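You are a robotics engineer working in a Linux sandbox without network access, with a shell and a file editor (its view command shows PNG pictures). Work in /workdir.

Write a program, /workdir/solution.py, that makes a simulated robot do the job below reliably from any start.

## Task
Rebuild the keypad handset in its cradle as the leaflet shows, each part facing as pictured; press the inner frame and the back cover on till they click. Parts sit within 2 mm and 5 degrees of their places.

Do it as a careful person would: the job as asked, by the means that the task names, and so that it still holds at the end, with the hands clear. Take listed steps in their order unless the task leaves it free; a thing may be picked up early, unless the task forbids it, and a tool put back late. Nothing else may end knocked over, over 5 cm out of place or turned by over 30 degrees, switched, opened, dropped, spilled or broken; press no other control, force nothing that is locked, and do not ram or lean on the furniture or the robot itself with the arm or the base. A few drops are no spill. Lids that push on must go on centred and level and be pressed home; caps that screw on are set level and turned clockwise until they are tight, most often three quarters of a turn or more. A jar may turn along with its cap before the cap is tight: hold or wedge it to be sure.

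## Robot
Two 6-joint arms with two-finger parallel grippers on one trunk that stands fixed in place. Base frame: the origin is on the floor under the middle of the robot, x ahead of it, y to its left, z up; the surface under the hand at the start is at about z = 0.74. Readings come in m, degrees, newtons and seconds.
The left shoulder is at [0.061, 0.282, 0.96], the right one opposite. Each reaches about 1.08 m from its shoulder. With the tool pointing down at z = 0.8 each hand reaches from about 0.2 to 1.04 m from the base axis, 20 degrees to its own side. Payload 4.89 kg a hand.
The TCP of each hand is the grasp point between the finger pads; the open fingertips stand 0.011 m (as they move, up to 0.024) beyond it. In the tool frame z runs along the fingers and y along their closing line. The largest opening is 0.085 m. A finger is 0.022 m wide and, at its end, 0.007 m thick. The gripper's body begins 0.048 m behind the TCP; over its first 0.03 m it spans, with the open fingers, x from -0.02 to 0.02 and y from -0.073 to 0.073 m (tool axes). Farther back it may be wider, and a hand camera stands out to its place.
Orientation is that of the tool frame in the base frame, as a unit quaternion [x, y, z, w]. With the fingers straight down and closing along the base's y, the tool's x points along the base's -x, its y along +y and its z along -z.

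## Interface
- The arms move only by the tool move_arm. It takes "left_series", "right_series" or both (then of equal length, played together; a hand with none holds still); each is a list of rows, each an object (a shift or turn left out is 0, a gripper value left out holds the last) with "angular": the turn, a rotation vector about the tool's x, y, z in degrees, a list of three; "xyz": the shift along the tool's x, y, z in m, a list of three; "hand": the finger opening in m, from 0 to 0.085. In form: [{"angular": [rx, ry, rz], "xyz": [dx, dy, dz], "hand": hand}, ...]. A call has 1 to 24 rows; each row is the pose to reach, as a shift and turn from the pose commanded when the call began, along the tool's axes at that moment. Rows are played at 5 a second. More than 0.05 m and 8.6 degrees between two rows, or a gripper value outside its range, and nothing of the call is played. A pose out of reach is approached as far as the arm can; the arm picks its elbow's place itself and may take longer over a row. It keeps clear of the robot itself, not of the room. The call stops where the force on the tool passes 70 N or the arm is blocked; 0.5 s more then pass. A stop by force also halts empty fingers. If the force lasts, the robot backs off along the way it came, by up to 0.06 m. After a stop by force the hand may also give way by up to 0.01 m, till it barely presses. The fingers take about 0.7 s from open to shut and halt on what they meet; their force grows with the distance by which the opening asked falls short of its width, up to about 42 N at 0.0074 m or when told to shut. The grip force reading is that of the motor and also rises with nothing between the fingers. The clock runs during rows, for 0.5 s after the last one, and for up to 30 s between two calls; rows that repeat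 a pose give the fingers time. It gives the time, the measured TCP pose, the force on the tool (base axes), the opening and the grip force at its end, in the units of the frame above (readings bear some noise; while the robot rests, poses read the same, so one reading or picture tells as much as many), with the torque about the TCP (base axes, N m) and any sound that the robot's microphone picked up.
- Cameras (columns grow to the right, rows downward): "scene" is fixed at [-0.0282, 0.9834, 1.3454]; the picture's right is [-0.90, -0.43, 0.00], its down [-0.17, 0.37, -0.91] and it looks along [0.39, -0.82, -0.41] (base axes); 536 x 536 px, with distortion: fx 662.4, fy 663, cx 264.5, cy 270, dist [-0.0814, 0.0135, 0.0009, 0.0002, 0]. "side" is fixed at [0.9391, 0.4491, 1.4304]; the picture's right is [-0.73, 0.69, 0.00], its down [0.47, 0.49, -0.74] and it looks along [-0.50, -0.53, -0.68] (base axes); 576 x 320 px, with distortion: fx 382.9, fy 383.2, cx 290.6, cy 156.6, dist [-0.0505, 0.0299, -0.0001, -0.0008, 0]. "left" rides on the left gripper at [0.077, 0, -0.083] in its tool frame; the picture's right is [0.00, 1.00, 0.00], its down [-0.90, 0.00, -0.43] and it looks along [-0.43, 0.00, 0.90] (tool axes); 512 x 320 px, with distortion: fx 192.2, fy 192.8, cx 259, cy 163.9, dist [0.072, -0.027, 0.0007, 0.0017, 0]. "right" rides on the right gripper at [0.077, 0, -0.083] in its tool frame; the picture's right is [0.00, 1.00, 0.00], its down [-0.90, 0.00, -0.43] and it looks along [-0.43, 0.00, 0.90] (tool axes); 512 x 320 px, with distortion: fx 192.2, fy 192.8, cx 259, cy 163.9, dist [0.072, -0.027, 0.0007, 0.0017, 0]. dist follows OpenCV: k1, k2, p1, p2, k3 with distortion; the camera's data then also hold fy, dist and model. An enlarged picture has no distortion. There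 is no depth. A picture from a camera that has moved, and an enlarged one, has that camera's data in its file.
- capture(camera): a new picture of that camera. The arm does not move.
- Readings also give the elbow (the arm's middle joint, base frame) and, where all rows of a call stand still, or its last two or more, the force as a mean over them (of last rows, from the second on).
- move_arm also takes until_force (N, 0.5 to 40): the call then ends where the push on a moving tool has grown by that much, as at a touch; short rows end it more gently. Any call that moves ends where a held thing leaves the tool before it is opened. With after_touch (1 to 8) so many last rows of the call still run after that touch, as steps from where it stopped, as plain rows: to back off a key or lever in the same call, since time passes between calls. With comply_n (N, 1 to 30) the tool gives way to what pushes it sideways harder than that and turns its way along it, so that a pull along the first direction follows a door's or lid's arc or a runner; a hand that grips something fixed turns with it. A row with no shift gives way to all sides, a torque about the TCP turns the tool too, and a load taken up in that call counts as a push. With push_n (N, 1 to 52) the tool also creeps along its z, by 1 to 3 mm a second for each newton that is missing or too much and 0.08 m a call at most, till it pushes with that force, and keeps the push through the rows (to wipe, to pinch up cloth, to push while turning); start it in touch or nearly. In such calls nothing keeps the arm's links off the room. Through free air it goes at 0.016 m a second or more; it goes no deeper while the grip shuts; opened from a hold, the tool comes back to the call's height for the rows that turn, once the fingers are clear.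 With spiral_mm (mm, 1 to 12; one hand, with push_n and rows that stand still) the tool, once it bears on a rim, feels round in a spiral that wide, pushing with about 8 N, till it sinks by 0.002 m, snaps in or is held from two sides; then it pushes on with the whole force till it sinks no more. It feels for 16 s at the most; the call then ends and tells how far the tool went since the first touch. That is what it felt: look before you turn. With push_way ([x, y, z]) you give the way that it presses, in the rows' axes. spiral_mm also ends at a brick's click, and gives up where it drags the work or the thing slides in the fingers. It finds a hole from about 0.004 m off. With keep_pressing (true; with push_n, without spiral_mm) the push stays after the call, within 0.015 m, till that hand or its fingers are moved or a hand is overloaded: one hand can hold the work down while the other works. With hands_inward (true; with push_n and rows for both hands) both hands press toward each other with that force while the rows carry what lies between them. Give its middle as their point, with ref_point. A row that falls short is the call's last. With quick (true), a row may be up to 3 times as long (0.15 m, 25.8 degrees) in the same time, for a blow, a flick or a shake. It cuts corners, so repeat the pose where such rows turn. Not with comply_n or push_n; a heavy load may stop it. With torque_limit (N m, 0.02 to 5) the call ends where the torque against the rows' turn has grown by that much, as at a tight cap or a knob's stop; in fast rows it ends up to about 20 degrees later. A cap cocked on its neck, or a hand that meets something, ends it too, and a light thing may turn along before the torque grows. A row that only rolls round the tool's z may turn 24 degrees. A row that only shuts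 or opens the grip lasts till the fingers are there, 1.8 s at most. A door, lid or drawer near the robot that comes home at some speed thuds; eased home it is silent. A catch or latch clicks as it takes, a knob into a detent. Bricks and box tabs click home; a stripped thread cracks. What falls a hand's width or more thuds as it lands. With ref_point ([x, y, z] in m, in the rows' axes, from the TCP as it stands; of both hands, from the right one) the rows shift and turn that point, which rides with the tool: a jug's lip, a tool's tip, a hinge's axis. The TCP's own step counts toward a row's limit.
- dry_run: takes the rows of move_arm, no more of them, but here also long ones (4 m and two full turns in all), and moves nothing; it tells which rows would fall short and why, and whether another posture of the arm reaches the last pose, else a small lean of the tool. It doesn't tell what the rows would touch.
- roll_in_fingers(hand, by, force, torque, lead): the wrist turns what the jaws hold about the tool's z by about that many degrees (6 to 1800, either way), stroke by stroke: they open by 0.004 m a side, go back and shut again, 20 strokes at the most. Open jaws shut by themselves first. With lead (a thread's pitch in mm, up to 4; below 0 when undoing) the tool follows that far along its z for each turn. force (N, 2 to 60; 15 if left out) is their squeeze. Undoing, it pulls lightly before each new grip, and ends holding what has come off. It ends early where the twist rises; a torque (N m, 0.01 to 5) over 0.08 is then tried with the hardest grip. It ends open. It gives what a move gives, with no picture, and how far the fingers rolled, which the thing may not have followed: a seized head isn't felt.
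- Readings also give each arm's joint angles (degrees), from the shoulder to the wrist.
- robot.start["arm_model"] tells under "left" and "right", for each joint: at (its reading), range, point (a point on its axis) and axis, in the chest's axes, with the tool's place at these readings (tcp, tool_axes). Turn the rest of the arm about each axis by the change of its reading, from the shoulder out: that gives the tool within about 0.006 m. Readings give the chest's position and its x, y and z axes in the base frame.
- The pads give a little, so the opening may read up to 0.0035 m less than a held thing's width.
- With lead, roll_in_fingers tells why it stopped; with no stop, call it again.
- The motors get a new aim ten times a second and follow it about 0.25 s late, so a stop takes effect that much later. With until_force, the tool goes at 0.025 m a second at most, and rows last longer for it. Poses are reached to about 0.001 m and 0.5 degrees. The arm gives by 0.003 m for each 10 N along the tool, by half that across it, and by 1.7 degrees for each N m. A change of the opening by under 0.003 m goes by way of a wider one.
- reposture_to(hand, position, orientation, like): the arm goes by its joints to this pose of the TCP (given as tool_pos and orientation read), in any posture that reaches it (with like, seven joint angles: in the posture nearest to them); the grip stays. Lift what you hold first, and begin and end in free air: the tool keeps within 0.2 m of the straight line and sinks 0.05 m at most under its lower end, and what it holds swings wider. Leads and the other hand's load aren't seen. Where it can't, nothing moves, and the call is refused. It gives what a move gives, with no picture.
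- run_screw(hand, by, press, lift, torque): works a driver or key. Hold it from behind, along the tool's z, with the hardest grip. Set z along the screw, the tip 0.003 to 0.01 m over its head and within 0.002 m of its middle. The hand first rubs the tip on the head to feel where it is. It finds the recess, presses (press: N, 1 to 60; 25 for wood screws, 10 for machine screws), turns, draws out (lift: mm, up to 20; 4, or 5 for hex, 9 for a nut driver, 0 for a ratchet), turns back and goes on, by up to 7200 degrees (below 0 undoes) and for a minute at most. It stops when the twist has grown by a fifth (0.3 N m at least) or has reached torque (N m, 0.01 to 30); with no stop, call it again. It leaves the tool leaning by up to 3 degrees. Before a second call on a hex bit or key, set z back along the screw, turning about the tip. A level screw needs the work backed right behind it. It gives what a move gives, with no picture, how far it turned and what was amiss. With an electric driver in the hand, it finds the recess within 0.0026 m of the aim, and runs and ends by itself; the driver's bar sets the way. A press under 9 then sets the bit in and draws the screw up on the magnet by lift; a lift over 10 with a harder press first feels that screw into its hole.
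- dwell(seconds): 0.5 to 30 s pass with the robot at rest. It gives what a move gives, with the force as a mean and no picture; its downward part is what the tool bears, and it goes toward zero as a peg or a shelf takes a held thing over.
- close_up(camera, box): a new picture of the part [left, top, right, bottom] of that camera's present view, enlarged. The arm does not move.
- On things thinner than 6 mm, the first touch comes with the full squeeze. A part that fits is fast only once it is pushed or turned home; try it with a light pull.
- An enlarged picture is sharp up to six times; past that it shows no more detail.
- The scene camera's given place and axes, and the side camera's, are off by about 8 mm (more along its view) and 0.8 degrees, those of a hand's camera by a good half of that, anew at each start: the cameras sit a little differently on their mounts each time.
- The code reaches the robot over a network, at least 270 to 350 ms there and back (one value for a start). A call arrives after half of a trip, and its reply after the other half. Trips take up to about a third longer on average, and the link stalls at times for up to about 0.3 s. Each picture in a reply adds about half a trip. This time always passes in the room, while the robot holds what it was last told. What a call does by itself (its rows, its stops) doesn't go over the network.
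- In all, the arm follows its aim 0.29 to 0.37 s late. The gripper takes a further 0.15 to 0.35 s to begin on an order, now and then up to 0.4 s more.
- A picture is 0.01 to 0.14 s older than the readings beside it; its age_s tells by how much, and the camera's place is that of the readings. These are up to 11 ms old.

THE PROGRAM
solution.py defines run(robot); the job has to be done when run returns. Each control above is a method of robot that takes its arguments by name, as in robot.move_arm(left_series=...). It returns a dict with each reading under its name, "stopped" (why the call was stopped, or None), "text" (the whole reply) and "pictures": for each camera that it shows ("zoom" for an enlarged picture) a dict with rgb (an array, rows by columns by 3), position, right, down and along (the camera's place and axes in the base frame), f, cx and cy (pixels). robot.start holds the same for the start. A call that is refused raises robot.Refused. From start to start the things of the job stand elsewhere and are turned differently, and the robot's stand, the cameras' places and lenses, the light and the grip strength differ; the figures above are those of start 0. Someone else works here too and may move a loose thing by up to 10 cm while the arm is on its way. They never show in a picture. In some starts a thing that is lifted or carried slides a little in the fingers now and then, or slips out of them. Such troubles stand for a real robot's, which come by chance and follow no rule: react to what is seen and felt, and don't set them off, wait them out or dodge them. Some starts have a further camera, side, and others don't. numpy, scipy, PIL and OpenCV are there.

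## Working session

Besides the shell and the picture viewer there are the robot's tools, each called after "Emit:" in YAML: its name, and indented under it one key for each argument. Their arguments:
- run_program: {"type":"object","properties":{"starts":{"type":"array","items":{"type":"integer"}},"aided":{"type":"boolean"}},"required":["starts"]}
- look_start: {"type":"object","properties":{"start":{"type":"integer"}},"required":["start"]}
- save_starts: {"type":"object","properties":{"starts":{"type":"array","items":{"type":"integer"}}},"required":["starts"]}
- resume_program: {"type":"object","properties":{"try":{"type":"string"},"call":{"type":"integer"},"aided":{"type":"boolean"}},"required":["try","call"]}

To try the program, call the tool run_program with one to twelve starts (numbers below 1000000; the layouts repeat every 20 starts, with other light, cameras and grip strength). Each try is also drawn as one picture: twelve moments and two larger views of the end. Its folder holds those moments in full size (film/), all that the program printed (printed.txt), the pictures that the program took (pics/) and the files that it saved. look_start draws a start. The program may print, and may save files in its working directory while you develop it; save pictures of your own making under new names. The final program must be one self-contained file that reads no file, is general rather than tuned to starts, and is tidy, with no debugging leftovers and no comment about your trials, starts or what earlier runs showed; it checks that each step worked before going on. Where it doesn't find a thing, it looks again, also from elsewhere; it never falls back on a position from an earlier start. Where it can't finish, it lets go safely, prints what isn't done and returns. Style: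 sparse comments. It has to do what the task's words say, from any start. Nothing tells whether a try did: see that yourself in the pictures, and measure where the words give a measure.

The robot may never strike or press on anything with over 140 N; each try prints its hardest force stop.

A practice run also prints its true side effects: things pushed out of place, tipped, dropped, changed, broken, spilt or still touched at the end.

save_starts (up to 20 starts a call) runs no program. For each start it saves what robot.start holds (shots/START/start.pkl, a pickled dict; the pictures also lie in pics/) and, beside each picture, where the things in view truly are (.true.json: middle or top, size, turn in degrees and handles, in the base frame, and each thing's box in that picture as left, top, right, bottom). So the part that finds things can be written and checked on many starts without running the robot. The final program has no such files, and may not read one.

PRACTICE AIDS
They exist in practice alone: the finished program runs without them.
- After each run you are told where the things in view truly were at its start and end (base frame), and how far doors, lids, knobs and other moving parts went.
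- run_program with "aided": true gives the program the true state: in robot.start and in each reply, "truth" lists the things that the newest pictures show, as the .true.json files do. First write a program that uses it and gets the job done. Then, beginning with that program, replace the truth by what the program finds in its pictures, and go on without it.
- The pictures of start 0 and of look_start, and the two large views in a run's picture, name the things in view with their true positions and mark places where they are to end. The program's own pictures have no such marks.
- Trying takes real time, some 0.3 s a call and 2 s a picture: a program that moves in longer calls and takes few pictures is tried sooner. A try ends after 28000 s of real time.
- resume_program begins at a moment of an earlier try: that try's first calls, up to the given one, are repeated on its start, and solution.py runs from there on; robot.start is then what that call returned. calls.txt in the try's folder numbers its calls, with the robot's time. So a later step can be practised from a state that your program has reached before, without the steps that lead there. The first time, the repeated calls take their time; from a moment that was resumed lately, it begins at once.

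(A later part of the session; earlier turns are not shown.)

View /tmp/m.png

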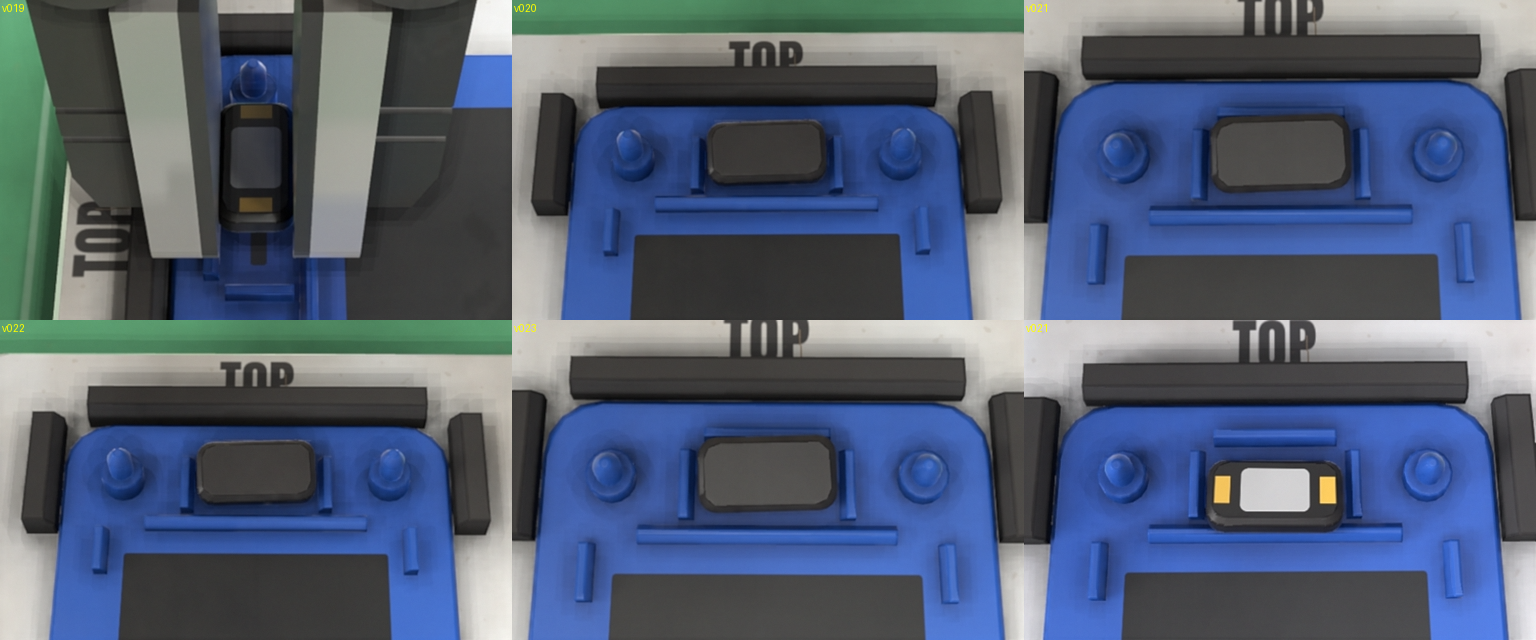

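```bash
cd /workdir; wc -l dev/*.py; cat dev/job.py
```

```text
   166 dev/arm.py
   153 dev/arm_v2.py
   161 dev/arm_v3.py
   159 dev/arm_v4.py
   166 dev/arm_v6.py
    81 dev/base.py
    33 dev/cal0.py
    64 dev/debug.py
    45 dev/digest.py
    48 dev/e1.py
    41 dev/e10.py
    56 dev/e11.py
    29 dev/e2.py
    30 dev/e3.py
    28 dev/e4.py
    57 dev/e5.py
    30 dev/e6.py
    22 dev/e7.py
    42 dev/e8.py
    24 dev/e9.py
    27 dev/geo.py
   616 dev/job.py
   219 dev/job_v1.py
   346 dev/job_v2.py
   409 dev/job_v3.py
   442 dev/job_v4.py
   495 dev/job_v5.py
   564 dev/job_v6.py
    11 dev/mkres.py
    14 dev/mont.py
    21 dev/ov.py
    18 dev/res.py
    14 dev/stitch.py
     6 dev/sub.py
    12 dev/t1.py
    10 dev/t2.py
    30 dev/t3.py
    19 dev/t4.py
    30 dev/t5.py
    16 dev/t6.py
    25 dev/t7.py
   379 dev/vision.py
   331 dev/vision_v2.py
   362 dev/vision_v3.py
   375 dev/vision_v4.py
  6226 total


# ---------------------------------------------------------------- the job

TABLE = 740.0
MAT_TOP, STAND_TOP = -13.9, -6.9  # from the front shell's underside
FINGER = 22.0
ATTEMPTS = 10


class Grip:
    """A way to hold a part, with the fingertips at the height tip from its underside.

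    A hand that leans holds with the corners of its fingers, which catch a thin edge and fit between close walls.
    A part that lies rolled is held askew between upright fingers; base is then its level pose on its lower edge.
    """

    def __init__(self, part, tip, turn=0, along=0.0, lean=0, roll=0.0):
        across = part.size[0 if turn == 90 else 1]
        cos, sin = np.cos(np.radians(roll)), np.sin(np.radians(roll))
        self.width = across * cos + part.face * abs(sin)
        self.base = (pose(rz=turn) * pose(rx=-roll) * pose(0, -part.face / 2 * sin, -across / 2 * abs(sin))
                     * pose(rz=-turn))
        self.tip, self.least = tip, 0.5 if lean else 1.5
        hand = (pose(2, ry=lean) * pose(-FINGER / 2) if lean else pose()) * pose(z=reach(self.width))
        self.hands = [pose(rz=turn) * pose(along, 0, tip, rz=way) * hand for way in (0, 180)]

    def lowest_tip(self, hand, spread=8):
        return hand(np.c_[box(0, 0, FINGER, self.width + spread), np.full(8, -reach(self.width))])[:, 2].min()


class Step:
    """Where a part goes in the front shell's frame, and how it is handled.

    Heights are from the part's underside: rim is that of the walls round its seat, and floor that of whatever
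    stops the fingertips there. spot is where it may be pressed: along it, how high, and with the hand how turned.
    """

    def __init__(self, part, side, x, z, rim, floor, spot, snaps=False, **grip):
        self.part, self.side, self.seat = part, side, pose(x, 0, z)
        self.rim, self.floor, self.snaps = rim, floor, snaps
        self.spot = pose(spot[0], 0, spot[1] + reach(0), rz=spot[2])
        self.large, self.thin = part.radius > 50, part.size[2] < 1
        self.grip = Grip(part, **grip)

    def spare_grips(self, place):
        """Ways to take the part from where it has fallen."""
        turns = (0,) if self.large else (90, 0) if self.part.period else (90, 45, 135, 0)
        rolls = [np.degrees(np.arctan2(*(place * pose(rz=turn)).R[2, 1:])) for turn in turns]
        return [Grip(self.part, -2, turn, share * self.part.size[1 if turn == 90 else 0], 12, roll)
                for share in (0, 0.3, -0.3) for turn, roll in zip(turns, rolls)]


STEPS = [
    Step(EARPIECE, 'left', 48.5, 2.0, rim=1.6, floor=1.9, spot=(-1.5, 2.8, 90), tip=-2.6, turn=90),
    Step(DISPLAY, 'left', 19.6, 2.0, rim=1.6, floor=0.0, spot=(0, 2.9, 0), tip=-2.5),
    Step(KEYPAD, 'left', -25.9, 2.0, rim=1.6, floor=0.0, spot=(0, 2.9, 0), tip=-2.5),
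    Step(BOARD, 'left', 0.0, 5.3, rim=4.2, floor=-3.3, spot=(0, 1.0, 0), tip=-4.1),
    Step(MOTOR, 'left', 33.25, 6.5, rim=1.5, floor=1.5, spot=(0, 3.0, 0), tip=-2.0),
    Step(CAMERA, 'left', 47.7, 6.5, rim=1.5, floor=1.5, spot=(0, 6.2, 0), tip=-1.0, along=2.8),
    Step(FRAME, 'right', 0.0, 6.5, rim=7.0, floor=-4.5, spot=(-4.35, 1.25, 0), snaps=True, tip=-3.8),
    Step(SPEAKER, 'right', -43.0, 7.5, rim=1.5, floor=1.3, spot=(0, 3.95, 90), tip=-1.5, lean=30),
    Step(SIM, 'right', -4.35, 7.5, rim=1.4, floor=1.2, spot=(0, 1.05, 0), tip=-4.5),
    Step(BATTERY, 'right', -4.3, 8.85, rim=4.5, floor=0.65, spot=(0, 5.25, 0), tip=-0.3),
    Step(COVER, 'right', 0.0, 1.8, rim=12.5, floor=0.0, spot=(0, 14.2, 0), snaps=True, tip=3.5),
]


def level(place):
    return pose(*place.p, rz=place.yaw)


def handset(steps, hiding):
    """What shows of the shell and the parts of these steps, away from the seats of those in hiding."""
    patches = SHELL.patches + [(outline + step.seat.p[:2], z + step.seat.p[2], colour, sharp and index > 0)
                               for step in steps for index, (outline, z, colour, sharp) in enumerate(step.part.patches)]
    hidden = [(step.seat.p[:2], step.part.size[:2] / 2 + 2.5) for step in hiding]
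    model = Part('handset', SHELL.size, sorted(patches, key=lambda patch: patch[1]), hidden=hidden)
    model.starts = [pose(x, y) for x in (0, -4, 4) for y in (0, -3, 3)]
    return model


class Load:
    """A part in the fingers, and its pose in the hand's frame."""

    def __init__(self, arm, step, held):
        self.arm, self.step, self.part = arm, step, step.part.mark
        view = self.view(held)
        give = 1.0 if step.large else 0.001
        place, score = fit(self.part, view.hand * held, [view], (30, 30, give, 0.001, give, 0.3))
        note('load', (held.inv() * view.hand.inv() * place), score, arm.opening)
        if score < 0.3:
            raise Miss('it is not in the fingers as planned')
        self.first = self.held = view.hand.inv() * place
        self.slide = np.zeros(3)
        self.scale = np.clip(120 / self.part.radius, 2, 8)
        _, mask, half = self.part.paint(self.scale, margin=0)
        self.mask = cv2.erode(mask, np.ones((5, 5)), borderValue=0)[..., None] * np.ones(3, np.float32)
        self.half = half / self.scale
        self.looks = self.texture(view, self.slide)

    def view(self, held):
        if abs(self.arm.opening - self.step.grip.width) > 1.6:
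            raise Miss('the fingers do not hold it')
        return self.arm.look_at(self.part, self.arm.at * held, 12)

    def slid(self, slide):
        """Its pose after it has moved ahead, up and nose down between the pads."""
        middle = self.first((0, 0, self.part.face))
        return pose(*(middle + (slide[0], 0, slide[1])), ry=slide[2]) * pose(*-middle) * self.first

    def texture(self, view, slide):
        image = tones(view.plan(view.hand * self.slid(slide) * pose(z=self.part.face), self.half, self.scale)[0])
        fine, coarse = (cv2.GaussianBlur(image * self.mask, (0, 0), s) / (cv2.GaussianBlur(self.mask, (0, 0), s) + 1e-6)
                        for s in (1.3, 5))
        detail = ((fine - coarse) * self.mask).ravel()
        return detail / norm(detail)

    def check(self):
        """Looks whether the part has slid, and follows it if so."""
        view = self.view(self.held)
        alike = lambda slide: float(self.texture(view, slide) @ self.looks)
        cost = lambda slide: ((slide / (6, 50, 10 + 3000 / self.part.radius)) ** 2).sum() - alike(slide)
        guesses = [self.slide]
        if alike(self.slide) < 0.6:
            guesses += [np.array([0, z, pitch]) for z in np.arange(-9, 3, 0.6) for pitch in range(-16, 17, 2)]
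        start = min(guesses, key=cost)
        corners = start + np.vstack([np.zeros(3), 0.3 * np.eye(3)])
        self.slide = minimize(cost, start, method='Nelder-Mead',
                              options={'initial_simplex': corners, 'xatol': 0.03, 'fatol': 1}).x
        note('SLID' if norm(self.slide) > 1 else 'in hand', self.slide, alike(self.slide), alike(np.zeros(3)), self.arm.opening)
        if alike(self.slide) < 0.3:
            raise Miss('it has turned in the fingers')
        self.held = self.slid(self.slide)
        return view.hand * self.held


class Job:
    def __init__(self, robot):
        self.robot = robot
        self.arms = {side: Arm(robot, side) for side in ('left', 'right')}
        self.arm = None
        self.middle = np.array([520.0, 0.0])
        self.cruise = TABLE + 100
        self.shell = None
        self.done = []
        self.stands = {}
        self.lost = None

    # ------------------------------------------------------------ getting ready

    def mat_middle(self):
        x, y = np.meshgrid(np.arange(200, 900, 10.0), np.arange(-600, 600, 10.0), indexing='ij')
        grid = np.stack([x, y, np.full_like(x, TABLE + 8)], -1)
        votes = np.zeros(x.shape)
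        for picture in self.robot.start['pictures'].values():
            colours, inside = View(picture, given_eye(picture)).sample(grid)
            tone = tones(colours)
            votes += inside & (tone[..., 1] < -0.2) & (tone[..., 2] < -0.05)
        green = cv2.morphologyEx((votes > 0).astype(np.uint8), cv2.MORPH_CLOSE, np.ones((9, 9)))
        green = cv2.morphologyEx(green, cv2.MORPH_OPEN, np.ones((7, 7)))
        count, labels, stats, _ = cv2.connectedComponentsWithStats(green)
        return grid[labels == 1 + stats[1:, 4].argmax()].mean(0)[:2] if count > 1 else self.middle

    def park(self, arm):
        arm.travel(pose(470, self.middle[1] + arm.sign * 380, TABLE + 280), TABLE + 150)

    def use(self, side):
        """Makes this the working arm, with the other out of its way."""
        if self.arm is not self.arms[side]:
            self.park(self.arms['left' if side == 'right' else 'right'])
            self.arm = self.arms[side]
        return self.arm

    def survey(self, x, y, half):
        self.arm.travel(pose(x + 10, y, TABLE + 220), self.cruise, opening=85)
        corners = box(x, y, 2 * half[0], 2 * half[1])
        return self.arm.look(np.c_[corners, np.full(8, TABLE + 15)], 0)

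    def find_shell(self):
        for shift in ((0, 0), (0, 150), (0, -150), (-120, 0), (80, 0)):
            x, y = self.middle + shift
            view = self.survey(x, y, (110, 150))
            alike, shell = match(SHELL, view, pose(x, y, TABLE + 24), (100, 140))[0]
            note('shell', alike, shell)
            if alike > 0.45:
                self.middle = shell.p[:2]
                return shell
        raise Trouble('the front shell was not found')

    def calibrate(self, guess):
        """Finds the camera's true mount from views of the front shell and a touch of its floor."""
        arm, views = self.arm, []
        for x, y, z, yaw in ((55, 0, 75, 0), (-10, 0, 50, 0), (30, 45, 60, 0),
                             (0, -60, 55, -90), (0, 5, 45, -90), (0, 30, 55, 80)):
            arm.travel(guess * pose(x, y * arm.sign, z, rz=yaw * arm.sign), guess.p[2] + 45, opening=85)
            views.append(arm.look(guess(np.c_[box(-3, 0, 88, 36), np.full(8, 2)]), 10))
            if len(views) == 1:
                seen = search(SHELL, guess, views[0], 25, FLAT)[0]
                guess = pose(*seen.p[:2], guess.p[2], rz=seen.yaw)
        edges = []
        for view in views:
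            place = match(SHELL, view, guess.moved(z=2), (25, 25), np.arange(-3, 4, 1.5), scale=2)[0][1]
            for freedom, span in ((FLAT, 3.0), (FREE, 2.0)):
                place, score = fit(SHELL, place, [view], freedom, span)
            note('calib view', score)
            if score > 0.85:
                edges.append((view, find_edges(SHELL, place, view, 0.5)))
        if len(edges) < 4:
            raise Miss('the front shell was not seen well enough')

        def errors(x, floor=None):
            mount, shell = CAMERA_MOUNT * pose(*x[:6]), guess * pose(*x[6:9], rz=x[9])
            off = np.concatenate([misfit(v, e, shell, v.hand * mount) for v, e in edges])
            height = mount.p[2] - CAMERA_MOUNT.p[2] if floor is None else shell.p[2] + SHELL.face - floor
            return np.r_[off, x[:6] / 50, 100 * height]

        x = least_squares(errors, np.zeros(10)).x
        spot = guess * pose(*x[6:9], rz=x[9]) * pose(19.5, 0, SHELL.face + reach(0))
        arm.travel(spot.moved(z=25), guess.p[2] + 45, opening=0)
        if arm.go(spot.moved(z=-25), step=2.2, rest=0, until_force=2, comply_n=8):
            raise Miss('the front shell was not felt where it was seen')
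        arm.touch(3)
        floor = arm.at.p[2] - reach(0)
        arm.go(arm.at.moved(z=25), rest=0)
        x = least_squares(errors, x, args=(floor,)).x
        note('calib', x, guess * pose(*x[6:9], rz=x[9]), np.std(errors(x, floor)), floor, np.median(arm.offsets, 0))
        if np.std(errors(x, floor)) > 0.4:
            raise Miss('the views of the front shell do not agree')
        arm.mount = CAMERA_MOUNT * pose(*x[:6])
        return guess * pose(*x[6:9], rz=x[9])

    def prepare(self):
        self.middle = self.mat_middle()
        self.use('right')
        shells = [self.find_shell()]
        for side in ('right', 'left'):
            self.use(side)
            shells.append(self.again(3, lambda: self.calibrate(shells[-1])))
        self.shell = Pose((*shells[2].p[:2], (shells[1].p[2] + shells[2].p[2]) / 2), shells[2].R)
        self.cruise = self.shell.p[2] + 52

    def again(self, times, action):
        for attempt in range(1, times + 1):
            try:
                return action()
            except Miss as miss:
                note('MISS', miss)
                if attempt == times:
                    raise
                self.let_go()

    def let_go(self):
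        """Sets down what the hand may hold, and lifts it clear."""
        arm = self.arm
        if arm.loaded:
            arm.go(Pose((*arm.at.p[:2], TABLE), arm.at.R), step=4, rest=0, until_force=2)
            arm.release()
        if arm.at.p[2] < self.cruise:
            arm.go(Pose((*arm.at.p[:2], self.cruise), arm.at.R), step=15)

    # ------------------------------------------------------------ finding things

    def inspect(self, part, guess, ahead=45, margin=18):
        """A close picture from above."""
        height = max(guess.p[2] + 45 + 0.35 * part.radius, self.cruise)
        self.arm.travel(pose(guess.p[0] + ahead, guess.p[1], height), self.cruise, opening=70)
        return self.arm.look_at(part, guess, margin)

    def track(self, hiding=()):
        """Follows the handset, which has some play in its cradle."""
        arm, model = self.arm, handset(self.done, list(hiding))
        if arm.loaded:
            turn = level(arm.at).R
            arm.travel(Pose(self.shell.p + 55 * turn[:, 0] + (0, 90 * arm.sign, 80), turn), self.cruise)
            view = arm.look_at(model, self.shell)
        else:
            view = self.inspect(model, self.shell, margin=8)
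        place, score = fit(model, self.shell, [view], LEVEL, 3.0)
        note('track' + ' aside' * arm.loaded, self.shell.inv() * place, score, place.p)
        if score > 0.35:
            self.shell = level(Pose((*place.p[:2], self.shell.p[2]), place.R))
        return score > 0.35

    def find_handset(self):
        """Follows the handset, and looks all round for it if it is gone from its place."""
< truncated lines 334-358 >
...      for guess in (guess for alike, guess in found if alike > 0.2):
                    views = [self.inspect(part, guess, ahead) for ahead in (45, 0)]
                    place = find(part, [guess, guess * pose(rz=180)][:1 + (part.period == 360)], views, 12)
                    if place is not None:
                        return self.rested(step, place, views)
            except Miss:
                continue
        raise Miss('it was not found')

    def rested(self, step, place, views):
        """The pose made level, if the part lies flat on a stand or on the mat."""
        part = step.part
        if part.period < 360:
            place = place * pose(rz=wrap(place.yaw, part.period or 0.01) - place.yaw)
        for top in (STAND_TOP, MAT_TOP):
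            height = self.shell.p[2] + top
            if abs(place.p[2] - height - 0.3) < 1.8 and place.tilt < np.clip(60 / part.radius, 1.5, 5):
                place = fit(part, level(Pose((*place.p[:2], height), place.R)), views[:1])[0]
        note('LIES', place)
        if part is COVER or self.on_stand(place):
            self.stands.setdefault(step, place)
        return place

    def on_stand(self, place):
        return abs(place.p[2] - self.shell.p[2] - STAND_TOP) < 0.5 and place.tilt < 0.5

    def top(self):
        """How high the handset stands so far."""
        return self.shell.p[2] + max([SHELL.size[2]] + [step.seat.p[2] + step.part.size[2] for step in self.done])

    def measure(self, step):
        """Where the part lies, from its seat; None if it is not about there."""
        part, seat = step.part.mark, self.shell * step.seat
        views = [self.inspect(part, seat, ahead) for ahead in (0, 45)]
        place = find(part, [seat], views[::-1], 9, swing=24)
        note('RESULT', part.name, place and seat.inv() * place)
        if place is not None and (seat.inv() * place).p[2] > -3:
            return seat.inv() * place

    # ------------------------------------------------------------ fitting a part

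    def hand_for(self, step, grip, place):
        """The hand's pose on the part, turned so that the wrist stays in range at both ends of the way."""
        return min(grip.hands, key=lambda h: max(abs(self.arm.wrist(p * h)) for p in (place, self.shell * step.seat)))

    def reach_for(self, step, grip, place):
        """The hand's pose on the part, raised as far as the ground under it requires."""
        base = place * grip.base
        hand = base * self.hand_for(step, grip, base)
        underside = place(np.c_[box(0, 0, *step.part.size[:2]), np.zeros(8)])[:, 2].min()
        lift = min(self.shell.p[2] + MAT_TOP, underside) - grip.lowest_tip(hand, 22)
        return hand.moved(*(base.R[:, 2] * max(lift, 0) / base.R[2, 2]))

    def pick(self, step, grip, place):
        """Tries to take the part by this grip. Gives its pose in the hand, or None if the fingers find no room."""
        arm, part = self.arm, step.part
        depth = lambda hand: part.face - grip.lowest_tip((place * grip.base).inv() * hand)
        goal = self.reach_for(step, grip, place)
        if depth(goal) < grip.least:
            return None
        top = place(np.c_[box(0, 0, *part.size[:2]), np.full(8, part.size[2])])[:, 2].max()
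        clear = top + 7 if self.on_stand(place) else max(top + 7, self.top() + 2)
        up = (place * grip.base).R[:, 2]
        above = goal.moved(*(up * (clear - grip.lowest_tip(goal)) / up[2]))
        arm.travel(above, self.cruise, opening=grip.width + 8)
        place, score = fit(part, place, [arm.look_at(part, place)], NEAR if step.large else LEVEL)
        note('before', place, score, grip is step.grip, grip.width)
        if score < 0.45:
            raise Miss('it is no longer where it was seen')
        goal = self.reach_for(step, grip, place)
        if not arm.settle(goal, 0.7, 0.45):
            note('met something', arm.at.p - goal.p, arm.force, depth(arm.at))
        if -1 < depth(arm.at) < 2.4:
            arm.touch(1.5, goal.p[2] - 1.5)
        if depth(arm.at) > grip.least:
            # A firm pinch on a narrow edge would squeeze the part out.
            arm.grip(grip.width - np.clip(depth(arm.at) + 0.3, 2.2, 3))
            note('gripped', arm.opening, arm.squeeze, depth(arm.at))
            if arm.squeeze > 2:
                arm.loaded = True
                base = place * grip.base
                return Pose((arm.at.inv() * base).p * (1, 0, 1), self.hand_for(step, grip, base).inv().R)
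            arm.grip(grip.width + 8)
        arm.go(above, step=10, rest=0)

    def make_room(self, step, place):
        """Moves a part that lies against the cradle: further up what it leans on, or else out past the cradle's end."""
        arm, off = self.arm, self.shell.inv() * place
        (x, y, z), out = off((0, 0, step.part.face)), np.sign(off.p[1])
        if abs(y) < SHELL.size[1] / 2:
            return
        if off.R[1, 2] * out < -0.08:
            spot = self.shell * pose(x, y, z + reach(0))
            arm.travel(spot.moved(z=15), self.cruise, opening=0)
            arm.settle(spot.moved(z=4), 1, 1, tries=1)
            arm.touch(2, spot.p[2] - 3)
            arm.push(3, np.outer(np.arange(1, 23) * out, self.shell.R[:2, 1]))
            note('DRAG', arm.at.p - spot.p, arm.force)
        else:
            low = lambda x: self.shell * pose(x, y + 7 * out, MAT_TOP + 1.2 + reach(0), rz=90 * arm.sign)
            start = low(x + step.part.radius + 9)
            arm.travel(start.moved(z=28), self.cruise, opening=0)
            if arm.settle(start, 1, 0.6):
                arm.go(low(step.part.radius - SHELL.size[0] / 2 - 26), step=5, until_force=5)
            note('SHOVE', arm.at.p - start.p, arm.force, arm.stopped)
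            arm.go(arm.at.moved(*(4 * self.shell.R[:, 0])), rest=0)
        arm.go(arm.at.moved(z=25), step=8, rest=0)

    def lift(self, step, held):
        """Raises the part till it and the fingers clear the handset. Gives the height at which to carry it."""
        arm = self.arm
        height = self.top() + 7 + max(0, -step.grip.lowest_tip(held.inv())) + held.inv().p[2]
        dip = step.part.radius * np.sin(np.radians((arm.at * held).tilt))
        arm.go(Pose((*arm.at.p[:2], max(height, arm.at.p[2] + 12) + dip), arm.at.R), step=10, rest=0)
        return height

    def set_back(self, step, held):
        """Lays the part on its stand, where it can be gripped well."""
        arm, hand = self.arm, self.stands[step] * held.inv()
        arm.travel(hand.moved(z=10), self.lift(step, held))
        arm.settle(hand.moved(z=1), 0.6, 0.6)
        note('SETBACK', arm.at.p - hand.p, arm.opening, arm.squeeze)
        arm.release()

    def put(self, step, load, retry):
        arm = self.arm
        above = lambda height: (seat * load.held.inv()).moved(z=height)
        gap = lambda: max(0, step.floor - step.grip.lowest_tip(load.held.inv()))
        deep = lambda: (seat.inv() * load.check()).p[2] < gap() + 1.2 + step.snaps
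        carry = self.lift(step, load.held)
        for attempt in range(3):
            if step.large and (attempt or retry):
                self.track()
            seat = self.shell * step.seat
            arm.travel(above(max(step.rim, gap()) + 7), carry)
            load.check()
            if gap() > step.rim:
                # The fingers find no room lower down, so the part falls the last few millimetres.
                arm.settle(above(gap() + 0.9), 0.3, 0.7, tries=10)
                note('DROP', seat.inv() * arm.at * load.held, (arm.at * load.held).p, arm.force, arm.stopped)
                break
            arm.settle(above(step.rim + 1.5), 0.4, 0.8)
            arm.touch(2)
            if deep() or attempt == 2:
                break
            note('WIGGLE', seat.inv() * arm.at * load.held, arm.force)
            arm.wiggle()
            arm.touch(2)
            if deep():
                break
        note('down', seat.inv() * arm.at * load.held, arm.force, arm.snaps)
        arm.release()

    def press(self, height, snaps):
        """Presses till it clicks, or shows by its height that it has."""
        arm = self.arm
        for force in (8, 15, 25):
            arm.push(force, np.zeros((8, 2)))
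            note('press', force, arm.force, arm.at.p[2] - height, arm.snaps - snaps)
            if arm.snaps > snaps:
                break
        arm.push(2, np.zeros((8, 2)))
        note('pressed', arm.at.p[2] - height)
        return arm.snaps > snaps or arm.at.p[2] < height + 0.35

    def seated(self, step, off, snaps, slack):
        """Whether the part looks and feels to be down in its place. One with catches is pressed home."""
        arm, seat = self.arm, self.shell * step.seat
        if np.abs(off.p[:2]).max() > (5 if step.large else 1.6) or abs(off.yaw) > 4 or off.tilt > 3 + 8 * slack:
            return False
        height = (seat * step.spot).p[2]
        spot = level(seat * off) * step.spot * pose(rz=0 if arm.sign > 0 or not step.spot.yaw else 180)
        arm.travel(spot.moved(z=10), self.cruise, opening=0)
        arm.settle(spot.moved(z=3), 0.7, 1, tries=2)
        arm.touch(2.5, height - 2)
        home = -1.5 < arm.at.p[2] - height < 0.45 + slack + 1.3 * step.snaps
        note('FEEL' if home else 'HIGH', step.part.name, arm.at.p[2] - height, arm.force)
        if home and step.snaps:
            home = self.press(height, snaps)
        arm.go(arm.at.moved(z=15), step=5, rest=0)
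        return home

    def shift(self, step, off):
        """Closes the fingers on the seat's middle line to square the part, and slides it along into place."""
        arm, seat = self.arm, self.shell * step.seat
        hold = self.hand_for(step, step.grip, seat)
        hold = hold.moved(z=max(0, step.floor + 0.4 - step.grip.lowest_tip(hold)))
        along = hold.R[:2, 0] / norm(hold.R[:2, 0])
        along = along * (along @ off.p[:2])
        start = seat * pose(*along) * hold
        room = 2 * norm(off.p[:2] - along) + FINGER * abs(np.sin(np.radians(off.yaw))) + 5
        arm.travel(start.moved(z=step.rim + 8), self.cruise, opening=step.grip.width + room)
        arm.settle(start, 0.5, 0.45)
        arm.grip(step.grip.width - 1.2)
        note('SHIFT', step.part.name, arm.at.p - start.p, arm.force, arm.opening, arm.squeeze)
        arm.settle(Pose((*(seat * hold).p[:2], arm.at.p[2]), start.R), 0.3, 0.7)
        arm.release()

    def nudge(self, step, off):
        """Slowly pushes in the edge that sticks out most, with a fingertip that rides on the rails beside the seat."""
        arm, size = self.arm, step.part.size
        corners = off(np.c_[box(0, 0, *size[:2]), np.zeros(8)])

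        def excess(side):
            out = side.R[:, 1]
            return (corners @ out).max() - abs(size @ out) / 2 * (1 - (off.R @ out)[2])

        side = max((pose(rz=turn) for turn in (0, 90, 180, 270)), key=excess)
        out, edges = side.R[:, 1], corners @ side.R[:, 1]
        opening, middle = np.ptp(edges) + 2.6, (edges.max() + edges.min()) / 2
        start = self.shell * step.seat * side * pose(3.7, middle, step.rim + reach(opening))
        end = start * pose(y=abs(size @ out) / 2 - 0.6 - opening / 2 - middle)
        start = min((start, start * pose(rz=180)), key=lambda hand: abs(arm.wrist(hand)))
        arm.travel(start.moved(z=10), self.cruise, opening=opening)
        arm.settle(start.moved(z=2.5), 0.5, 0.6)
        arm.touch(1.5, start.p[2] - 1)
        note('NUDGE', out, arm.at.p - start.p, arm.force, arm.opening, end.p - start.p)
        arm.push(1.5, np.outer(np.minimum(np.arange(1, 19) / 16, 1), (end.p - arm.at.p)[:2]))
        note('nudged', arm.at.p - end.p, arm.force)
        arm.settle(arm.at.moved(z=12), tries=1)

    def bed(self, step, snaps):
        """Sees to it that a part that lies at its seat gets all the way in."""
        for attempt in range(5):
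            off = self.measure(step)
            if off is None:
                return False
            if self.seated(step, off, snaps, 0.06 * attempt):
                return True
            if (step.large and attempt == 2) or norm(off.p[:2]) > 7:
                return False
            try:
                (self.nudge if step.thin else self.shift)(step, off)
            except Miss as miss:
                note('MISS', miss)
                self.arm.release()
            if not step.large:
                self.track([step])
        return False

    def fetch(self, step, attempt):
        """Brings the part to its seat, or to its stand if it cannot be gripped well where it lies."""
        self.use(step.side)
        off = self.measure(step) if attempt else None
        if off is None:
            if not (attempt and step.large):
                self.find_handset()
            place = self.locate(step, 25 * (attempt % 3))
        elif step.thin and norm(off.p[:2]) < 5:
            return
        else:
            place = self.shell * step.seat * off
        for grip in [step.grip] + step.spare_grips(place):
            held = self.pick(step, grip, place)
            if held is not None:
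                break
        else:
            return self.make_room(step, place)
        try:
            deep = grip.lowest_tip(held.inv()) < max(grip.tip + 1, step.part.face - 4.4)
            if (grip is step.grip and deep) or step not in self.stands:
                self.put(step, Load(self.arm, step, held), attempt > 0)
            else:
                self.set_back(step, held)
        finally:
            self.lost = self.arm.at.p[:2]

    def install(self, step):
        snaps, self.lost = {arm: arm.snaps for arm in self.arms.values()}, None
        for attempt in range(ATTEMPTS):
            try:
                self.fetch(step, attempt)
            except Miss as miss:
                note('MISS', miss)
                self.let_go()
            if self.again(3, lambda: self.bed(step, snaps[self.arm])):
                return
        raise Trouble(f'the {step.part.name} could not be brought into its place')

    def centre(self, home):
        """Slides the closed handset back to where it stood, if it has crept in its cradle."""
        self.shell = home
        for _ in range(2):
            off = self.measure(STEPS[-1])
            if off is None or not 1.3 < norm(off.p[:2]) < 6:
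                break
            self.shift(STEPS[-1], off)

    def run(self):
        try:
            self.prepare()
            home = self.shell
            for step in STEPS:
                self.install(step)
                self.done.append(step)
            self.centre(home)
        except (Trouble, self.robot.Refused) as trouble:
            missing = ', '.join(step.part.name for step in STEPS if step not in self.done)
            print(f'Stopped: {trouble}. Not fitted: {missing or "nothing"}.')
            note('STOPPED', trouble)
            self.let_go()
        self.park(self.arm)


def run(robot):
    Job(robot).run()
```

```bash
cd /workdir; cat dev/arm.py; cat dev/debug.py; cat dev/build.sh dev/buildx.sh; cat dev/e11.py
```

```text
# ---------------------------------------------------------------- the arms
# A hand's frame lies at its TCP, with z up and x ahead when the fingers point down and close along y.

FLIP = np.diag([-1.0, 1.0, -1.0])
CAMERA_MOUNT = Pose((-76.85, 0, 82.7), pose(ry=-25.47).R @ np.array([[0, 1, 0], [1, 0, 0], [0, 0, -1]]))


class Trouble(Exception):
    """The job cannot go on."""


class Miss(Trouble):
    """An attempt went wrong and may be made again."""


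def reach(opening):
    """How far the fingertips stand beyond the TCP."""
    return np.sqrt(57.0 ** 2 - ((opening - 12.3) / 2) ** 2) - 32.9


def given_eye(picture):
    axes = np.array([picture['right'], picture['down'], picture['along']]).T
    return Pose(1000 * np.array(picture['position']), Rotation.from_matrix(axes).as_matrix())


class Arm:
    def __init__(self, robot, side):
        self.robot, self.side = robot, side
        self.sign = 1 if side == 'left' else -1
        self.lens = robot.start['pictures'][side]
        self.mount = CAMERA_MOUNT
        self.offsets = []
        self.snaps = 0
        self.loaded = False
        self.base = 1000 * np.array(robot.start['arm_model'][side]['point'][0][:2])
        self.read(robot.start)

    def read(self, reply):
        turn = Rotation.from_quat(reply[self.side + '_orientation']).as_matrix()
        self.at = Pose(1000 * np.array(reply[self.side + '_tool_pos']), turn @ FLIP)
        self.opening = 1000 * reply[self.side + '_opening']
        self.force = np.array(reply[self.side + '_wrist_force'])
        self.squeeze = reply[self.side + '_finger_force']
        self.stopped = reply['stopped']
        self.listen(reply)

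    def listen(self, reply):
        self.snaps += any(line.startswith('heard') and ('snap' in line or 'click' in line)
                          for line in reply['text'].splitlines())
        return reply

    def play(self, steps, opening=None, **options):
        rows = [{'xyz': (FLIP @ s[:3] / 1000).tolist(), 'angular': (FLIP @ s[3:]).tolist()} for s in steps]
        if opening is not None:
            for row in rows:
                row['hand'] = float(np.clip(opening, 0, 85)) / 1000
        self.read(self.robot.move_arm(**{self.side + '_series': rows}, **options))
        if self.loaded and 'left the tool' in (self.stopped or ''):
            self.loaded = False
            raise Miss('it slipped out of the fingers')

    def heading(self, p):
        x, y = p[:2] - self.base
        return np.degrees(np.arctan2(y, x) + self.sign * np.arcsin(min(1.0, 127 / np.hypot(x, y))))

    def wrist(self, place):
        return wrap(place.yaw - self.heading(place.p))

    def go(self, goal, opening=None, step=35.0, rest=2, **options):
        """Straight to goal, turning the way that the wrist allows. False if the arm was stopped."""
        while True:
            spin = self.wrist(goal) - self.wrist(self.at) + self.heading(goal.p) - self.heading(self.at.p)
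            legs = int(max(abs(spin) / 150, norm(goal.p - self.at.p) / step / 20)) + 1
            end = goal
            if legs > 1:
                end = Pose(self.at.p + (goal.p - self.at.p) / legs, pose(rz=spin / legs).R @ self.at.R)
            change = self.at.inv() * end
            change = np.r_[change.p, change.turn]
            count = min(24 - rest, int(max(norm(change[:3]) / step, norm(change[3:]) / 8)) + 1)
            self.play([change * min(i / count, 1) for i in range(1, count + rest + 1)], opening, **options)
            if self.stopped or legs == 1:
                return not self.stopped

    def travel(self, goal, floor, opening=None):
        """To goal, by a way that keeps the TCP above floor."""
        if norm((goal.p - self.at.p)[:2]) > 6 or abs(wrap(goal.yaw - self.at.yaw)) > 10:
            if self.at.p[2] < floor - 2:
                self.go(Pose((*self.at.p[:2], floor), self.at.R), rest=0)
            if goal.p[2] < floor - 2:
                self.go(Pose((*goal.p[:2], floor), goal.R), opening, rest=0)
        if not self.go(goal, opening) or norm(goal.p - self.at.p) > 10:
            raise Miss(f'the {self.side} arm did not reach its pose')

    def settle(self, goal, lateral=0.4, vertical=0.6, tries=5):
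        """Small compliant steps, until the reading is that near goal. False if the hand met something."""
        asked, rests = np.zeros(3), []
        for attempt in range(tries):
            change = self.at.inv() * goal
            askew = (np.abs(change.turn) > (0.6, 0.6, 0.42)).any()
            if norm(change.p[:2]) <= lateral + 0.02 * attempt and abs(change.p[2]) <= vertical and not askew:
                break
            rests.append(self.at.p - asked)
            shift = goal.p - np.mean(rests[-4:], 0) - asked
            asked = asked + shift
            # The joints move in steps, so a short move is made by way of a longer one, with a slight lean.
            lean = np.copysign((0.2 + 0.03 * attempt, 0.15, 0), change.turn) * (attempt > 0)
            move = np.r_[self.at.R.T @ shift, change.turn if askew else lean]
            count = int(max(norm(shift) / 4, norm(change.turn) / 4)) + 1
            steps = [move * i / count for i in range(1, count + 1)]
            detour = [move + (0, 0, 2.5, 0, 0, 0)] * (norm(shift) < 1.5)
            self.play(detour + steps, comply_n=8, until_force=6)
            if self.stopped:
                return False
        return True

    def push(self, force, way):
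        """Bears down with force along a way of sideways shifts."""
        steps = [np.r_[self.at.R.T @ (x, y, 0), 0, 0, 0] for x, y in way]
        self.play(steps, push_n=force, push_way=(FLIP @ -self.at.R[2]).tolist())

    def touch(self, force=2.0, deepest=-np.inf):
        """Creeps down until the hand bears on something."""
        for _ in range(12):
            before = self.at.p[2]
            self.push(force, np.zeros((5, 2)))
            if (self.force[2] > force / 2 and before - self.at.p[2] < 0.4) or self.at.p[2] < deepest:
                break

    def wiggle(self):
        self.push(2, np.repeat([(0, 0), (1.3, 0), (0, 1.3), (-1.3, 0), (0, -1.3), (0, 0)], 3, axis=0))

    def grip(self, opening):
        self.play([np.zeros(6)] * 2, opening)

    def release(self):
        self.loaded = False
        self.grip(self.opening + 4.5)
        self.settle(self.at.moved(z=12), tries=1)

    def look(self, points=None, margin=8):
        """A picture from this hand, enlarged on the given points."""
        if points is None:
            picture = self.listen(self.robot.capture(camera=self.side))['pictures'][self.side]
        else:
            uv = View(self.lens, self.at * self.mount).project(points)
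            size = np.array(self.lens['rgb'].shape[1::-1])
            low, high = np.clip(uv.min(0) - margin, 0, size), np.clip(uv.max(0) + margin, 0, size)
            half = size / 2 * np.clip(((high - low) / size).max(), 1 / 6, 0.95)
            middle = np.clip((low + high) / 2, half, size - half)
            area = [int(round(v)) for v in (*(middle - half), *(middle + half))]
            picture = self.listen(self.robot.close_up(camera=self.side, box=area))['pictures']['zoom']
        hand = given_eye(picture) * CAMERA_MOUNT.inv()
        self.offsets.append(self.at.p - hand.p)
        hand.p = hand.p + np.median(self.offsets, 0)
        if norm(hand.p - self.at.p) < 0.6:
            hand.p = (hand.p + self.at.p) / 2
        self.at = hand
        view = View(picture, hand * self.mount)
        view.hand = hand
        return view

    def look_at(self, part, place, margin=8):
        corners = box(0, 0, *part.size[:2])
        return self.look(place(np.c_[corners, np.full(8, part.face)]), margin)


import pickle as _pickle, traceback as _tb
np.set_printoptions(precision=2, suppress=True, linewidth=250)
_LOG = open('log.txt', 'w')
_N = [0, 0.0]
_VIEWS = []
_TRUE = {}

def _fmt(a):
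    if isinstance(a, (float, np.floating)): return f'{a:.2f}'
    if isinstance(a, Pose): return f'<{a.p} {a.turn}>'
    if isinstance(a, (list, tuple)): return '(' + ' '.join(_fmt(b) for b in a) + ')'
    return str(a)

def note(*a):
    print(f'[{_N[0]} v{len(_VIEWS) - 1} {_N[1]:.0f}s]', *[_fmt(b) for b in a], file=_LOG, flush=True)

class _Spy:
    def __init__(self, robot):
        self._r, self.start, self.Refused = robot, robot.start, robot.Refused
        self._f = open('trace.txt', 'w')
    def __getattr__(self, name):
        def call(**kw):
            rep = getattr(self._r, name)(**kw)
            _N[0] += 1
            _N[1] = rep.get('time') or _N[1]
            if name == 'move_arm':
                side = 'left' if 'left_series' in kw else 'right'
                rows = kw[side + '_series']
                extra = [l for l in rep['text'].splitlines() if not l.startswith(('time', 'left_', 'right_', 'chest', 'left joints', 'right joints'))]
                print(_N[0], _N[1], side, len(rows), np.array(rows[-1]['xyz']) * 1000, np.array(rows[-1]['angular']), rows[-1].get('hand'), {k: v for k, v in kw.items() if 'series' not in k}, '->', np.array(rep[side + '_tool_pos']) * 1000, rep[side + '_wrist_force'], rep[side + '_opening'], rep[side + '_finger_force'], extra, file=self._f, flush=True)
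                if extra and not (len(extra) == 1 and 'changed by as much' in extra[0]): note('   >>', extra)
            else:
                extra = [l for l in rep['text'].splitlines() if l.startswith(('heard', 'stopped'))]
                if extra: note('   >>', extra)
                print(_N[0], name, kw, extra, file=self._f, flush=True)
                tr = rep.get('truth')
                if tr:
                    if isinstance(tr, dict): tr = tr.get('things', sum([v for v in tr.values() if isinstance(v, list)], []))
                    for t in tr:
                        key = (tuple(t.get('centre', t.get('top', ()))), t.get('yaw'), t.get('tilt'))
                        if _TRUE.get(t['name']) != key:
                            print('      TRUE', t['name'], np.array(key[0]) * 1000, key[1:], file=self._f, flush=True)
                            _TRUE[t['name']] = key
            return rep
        return call

_look = Arm.look
def _look2(self, *a, **k):
    v = _look(self, *a, **k)
    cv2.imwrite(f'v{len(_VIEWS):03d}.png', v.rgb[::-1, ::-1, ::-1].astype(np.uint8))
    _VIEWS.append(dict(f=v.f, centre=v.centre, dist=v.dist, eye=(v.eye.p, v.eye.R), hand=(v.hand.p, v.hand.R), side=self.side, opening=self.opening, offset=self.offsets[-1]))
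    _pickle.dump(_VIEWS, open('views.pkl', 'wb'))
    return v
Arm.look = _look2

_run = run
def run(robot):
    try:
        _run(_Spy(robot))
    except Exception:
        note(_tb.format_exc())
        raise
cd /workdir; cat dev/vision.py dev/arm.py dev/job.py dev/debug.py > solution.py; python3 -m py_compile solution.py
cd /workdir; cat dev/vision.py dev/arm.py dev/job.py dev/$1 dev/debug.py > solution.py; python3 -m py_compile solution.py

def _exp(self):
    self.middle = self.mat_middle()
    arm = self.use('right')
    self.shell = self.calibrate(self.find_shell())
    self.cruise = self.shell.p[2] + 52
    step = STEPS[8]
    part = step.part
    place = self.locate(step, 0, None)
    held, fits = self.pick(step, place)
    target = place.moved(x=33, y=-5, z=-7)
    for arm_ in (arm,): arm_.play = lambda *a, _p=arm_.play, **k: _quiet(_p, a, k)
    hand = target * held.inv()
    arm.travel(hand.moved(z=12), self.lift(step, held)); arm.touch(2); arm.release()
    place = target
    V = [(0, 1.5, 0), (0, 6, 0), (0, 15, 0), (10, 1.5, 0), (20, 1.5, 0), (35, 1.5, 0), (20, 6, 0)]
    np.random.default_rng(int(self.robot.start['left_tool_pos'][0] * 1e4)).shuffle(V)
    for lean, force, turn in V:
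        views = [self.inspect(part, place, a) for a in (45, 0)]
        p = find(part, [place], views, 15, swing=30)
        if p is None:
            note('lost'); break
        place = self.rested(step, p, views)
        g = Grip(part, 0, turn, along=-np.sign(lean) * 11 * np.cos(np.radians(lean)) * 0 , lean=lean)
        hand = place * self.hand_for(step, g, place)
        if lean:
            tips = hand(np.c_[box(0, 0, FINGER, 0), np.full(8, -reach(g.width))])
            low = tips[tips[:, 2].argmin()]
            hand = hand.moved(*(place.p - low)[:2])
        arm.travel(hand.moved(z=8), self.cruise, opening=g.width + 6)
        arm.settle(hand.moved(z=1), 0.6, 0.6)
        arm.touch(min(force, 3))
        note('VARIANT', lean, force, turn, arm.at.p - hand.p, arm.force, arm.opening)
        for w in (1, 2, 3, 4, 6):
            try:
                arm.play([np.zeros(6)] * 6, g.width - w, push_n=force, push_way=(FLIP @ -arm.at.R[2]).tolist())
            except Miss as m:
                note(m)
            note('   close', g.width - w, arm.opening, arm.squeeze, arm.force, arm.at.p - hand.p)
            if arm.squeeze > 4: break
        arm.look_at(part, place)
        try:
            arm.go(arm.at.moved(z=6), step=3)
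        except Miss as m:
            note(m)
        note('   lifted', arm.opening, arm.squeeze)
        arm.look_at(part, place)
        try:
            arm.touch(1.5)
        except Miss as m:
            note(m)
        arm.release()
def _quiet(p, a, k):
    try: p(*a, **k)
    except Miss as m: note(m)
Job.run = _exp
```

```bash
cd /workdir; sed -n 236,285p dev/job.py
```

```text
        shells = [self.find_shell()]
        for side in ('right', 'left'):
            self.use(side)
            shells.append(self.again(3, lambda: self.calibrate(shells[-1])))
        self.shell = Pose((*shells[2].p[:2], (shells[1].p[2] + shells[2].p[2]) / 2), shells[2].R)
        self.cruise = self.shell.p[2] + 52

    def again(self, times, action):
        for attempt in range(1, times + 1):
            try:
                return action()
            except Miss as miss:
                note('MISS', miss)
                if attempt == times:
                    raise
                self.let_go()

    def let_go(self):
        """Sets down what the hand may hold, and lifts it clear."""
        arm = self.arm
        if arm.loaded:
            arm.go(Pose((*arm.at.p[:2], TABLE), arm.at.R), step=4, rest=0, until_force=2)
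            arm.release()
        if arm.at.p[2] < self.cruise:
            arm.go(Pose((*arm.at.p[:2], self.cruise), arm.at.R), step=15)

    # ------------------------------------------------------------ finding things

    def inspect(self, part, guess, ahead=45, margin=18):
        """A close picture from above."""
        height = max(guess.p[2] + 45 + 0.35 * part.radius, self.cruise)
        self.arm.travel(pose(guess.p[0] + ahead, guess.p[1], height), self.cruise, opening=70)
        return self.arm.look_at(part, guess, margin)

    def track(self, hiding=()):
        """Follows the handset, which has some play in its cradle."""
        arm, model = self.arm, handset(self.done, list(hiding))
        if arm.loaded:
            turn = level(arm.at).R
            arm.travel(Pose(self.shell.p + 55 * turn[:, 0] + (0, 90 * arm.sign, 80), turn), self.cruise)
            view = arm.look_at(model, self.shell)
        else:
            view = self.inspect(model, self.shell, margin=8)
        place, score = fit(model, self.shell, [view], LEVEL, 3.0)
        note('track' + ' aside' * arm.loaded, self.shell.inv() * place, score, place.p)
        if score > 0.35:
            self.shell = level(Pose((*place.p[:2], self.shell.p[2]), place.R))
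        return score > 0.35

    def find_handset(self):
```

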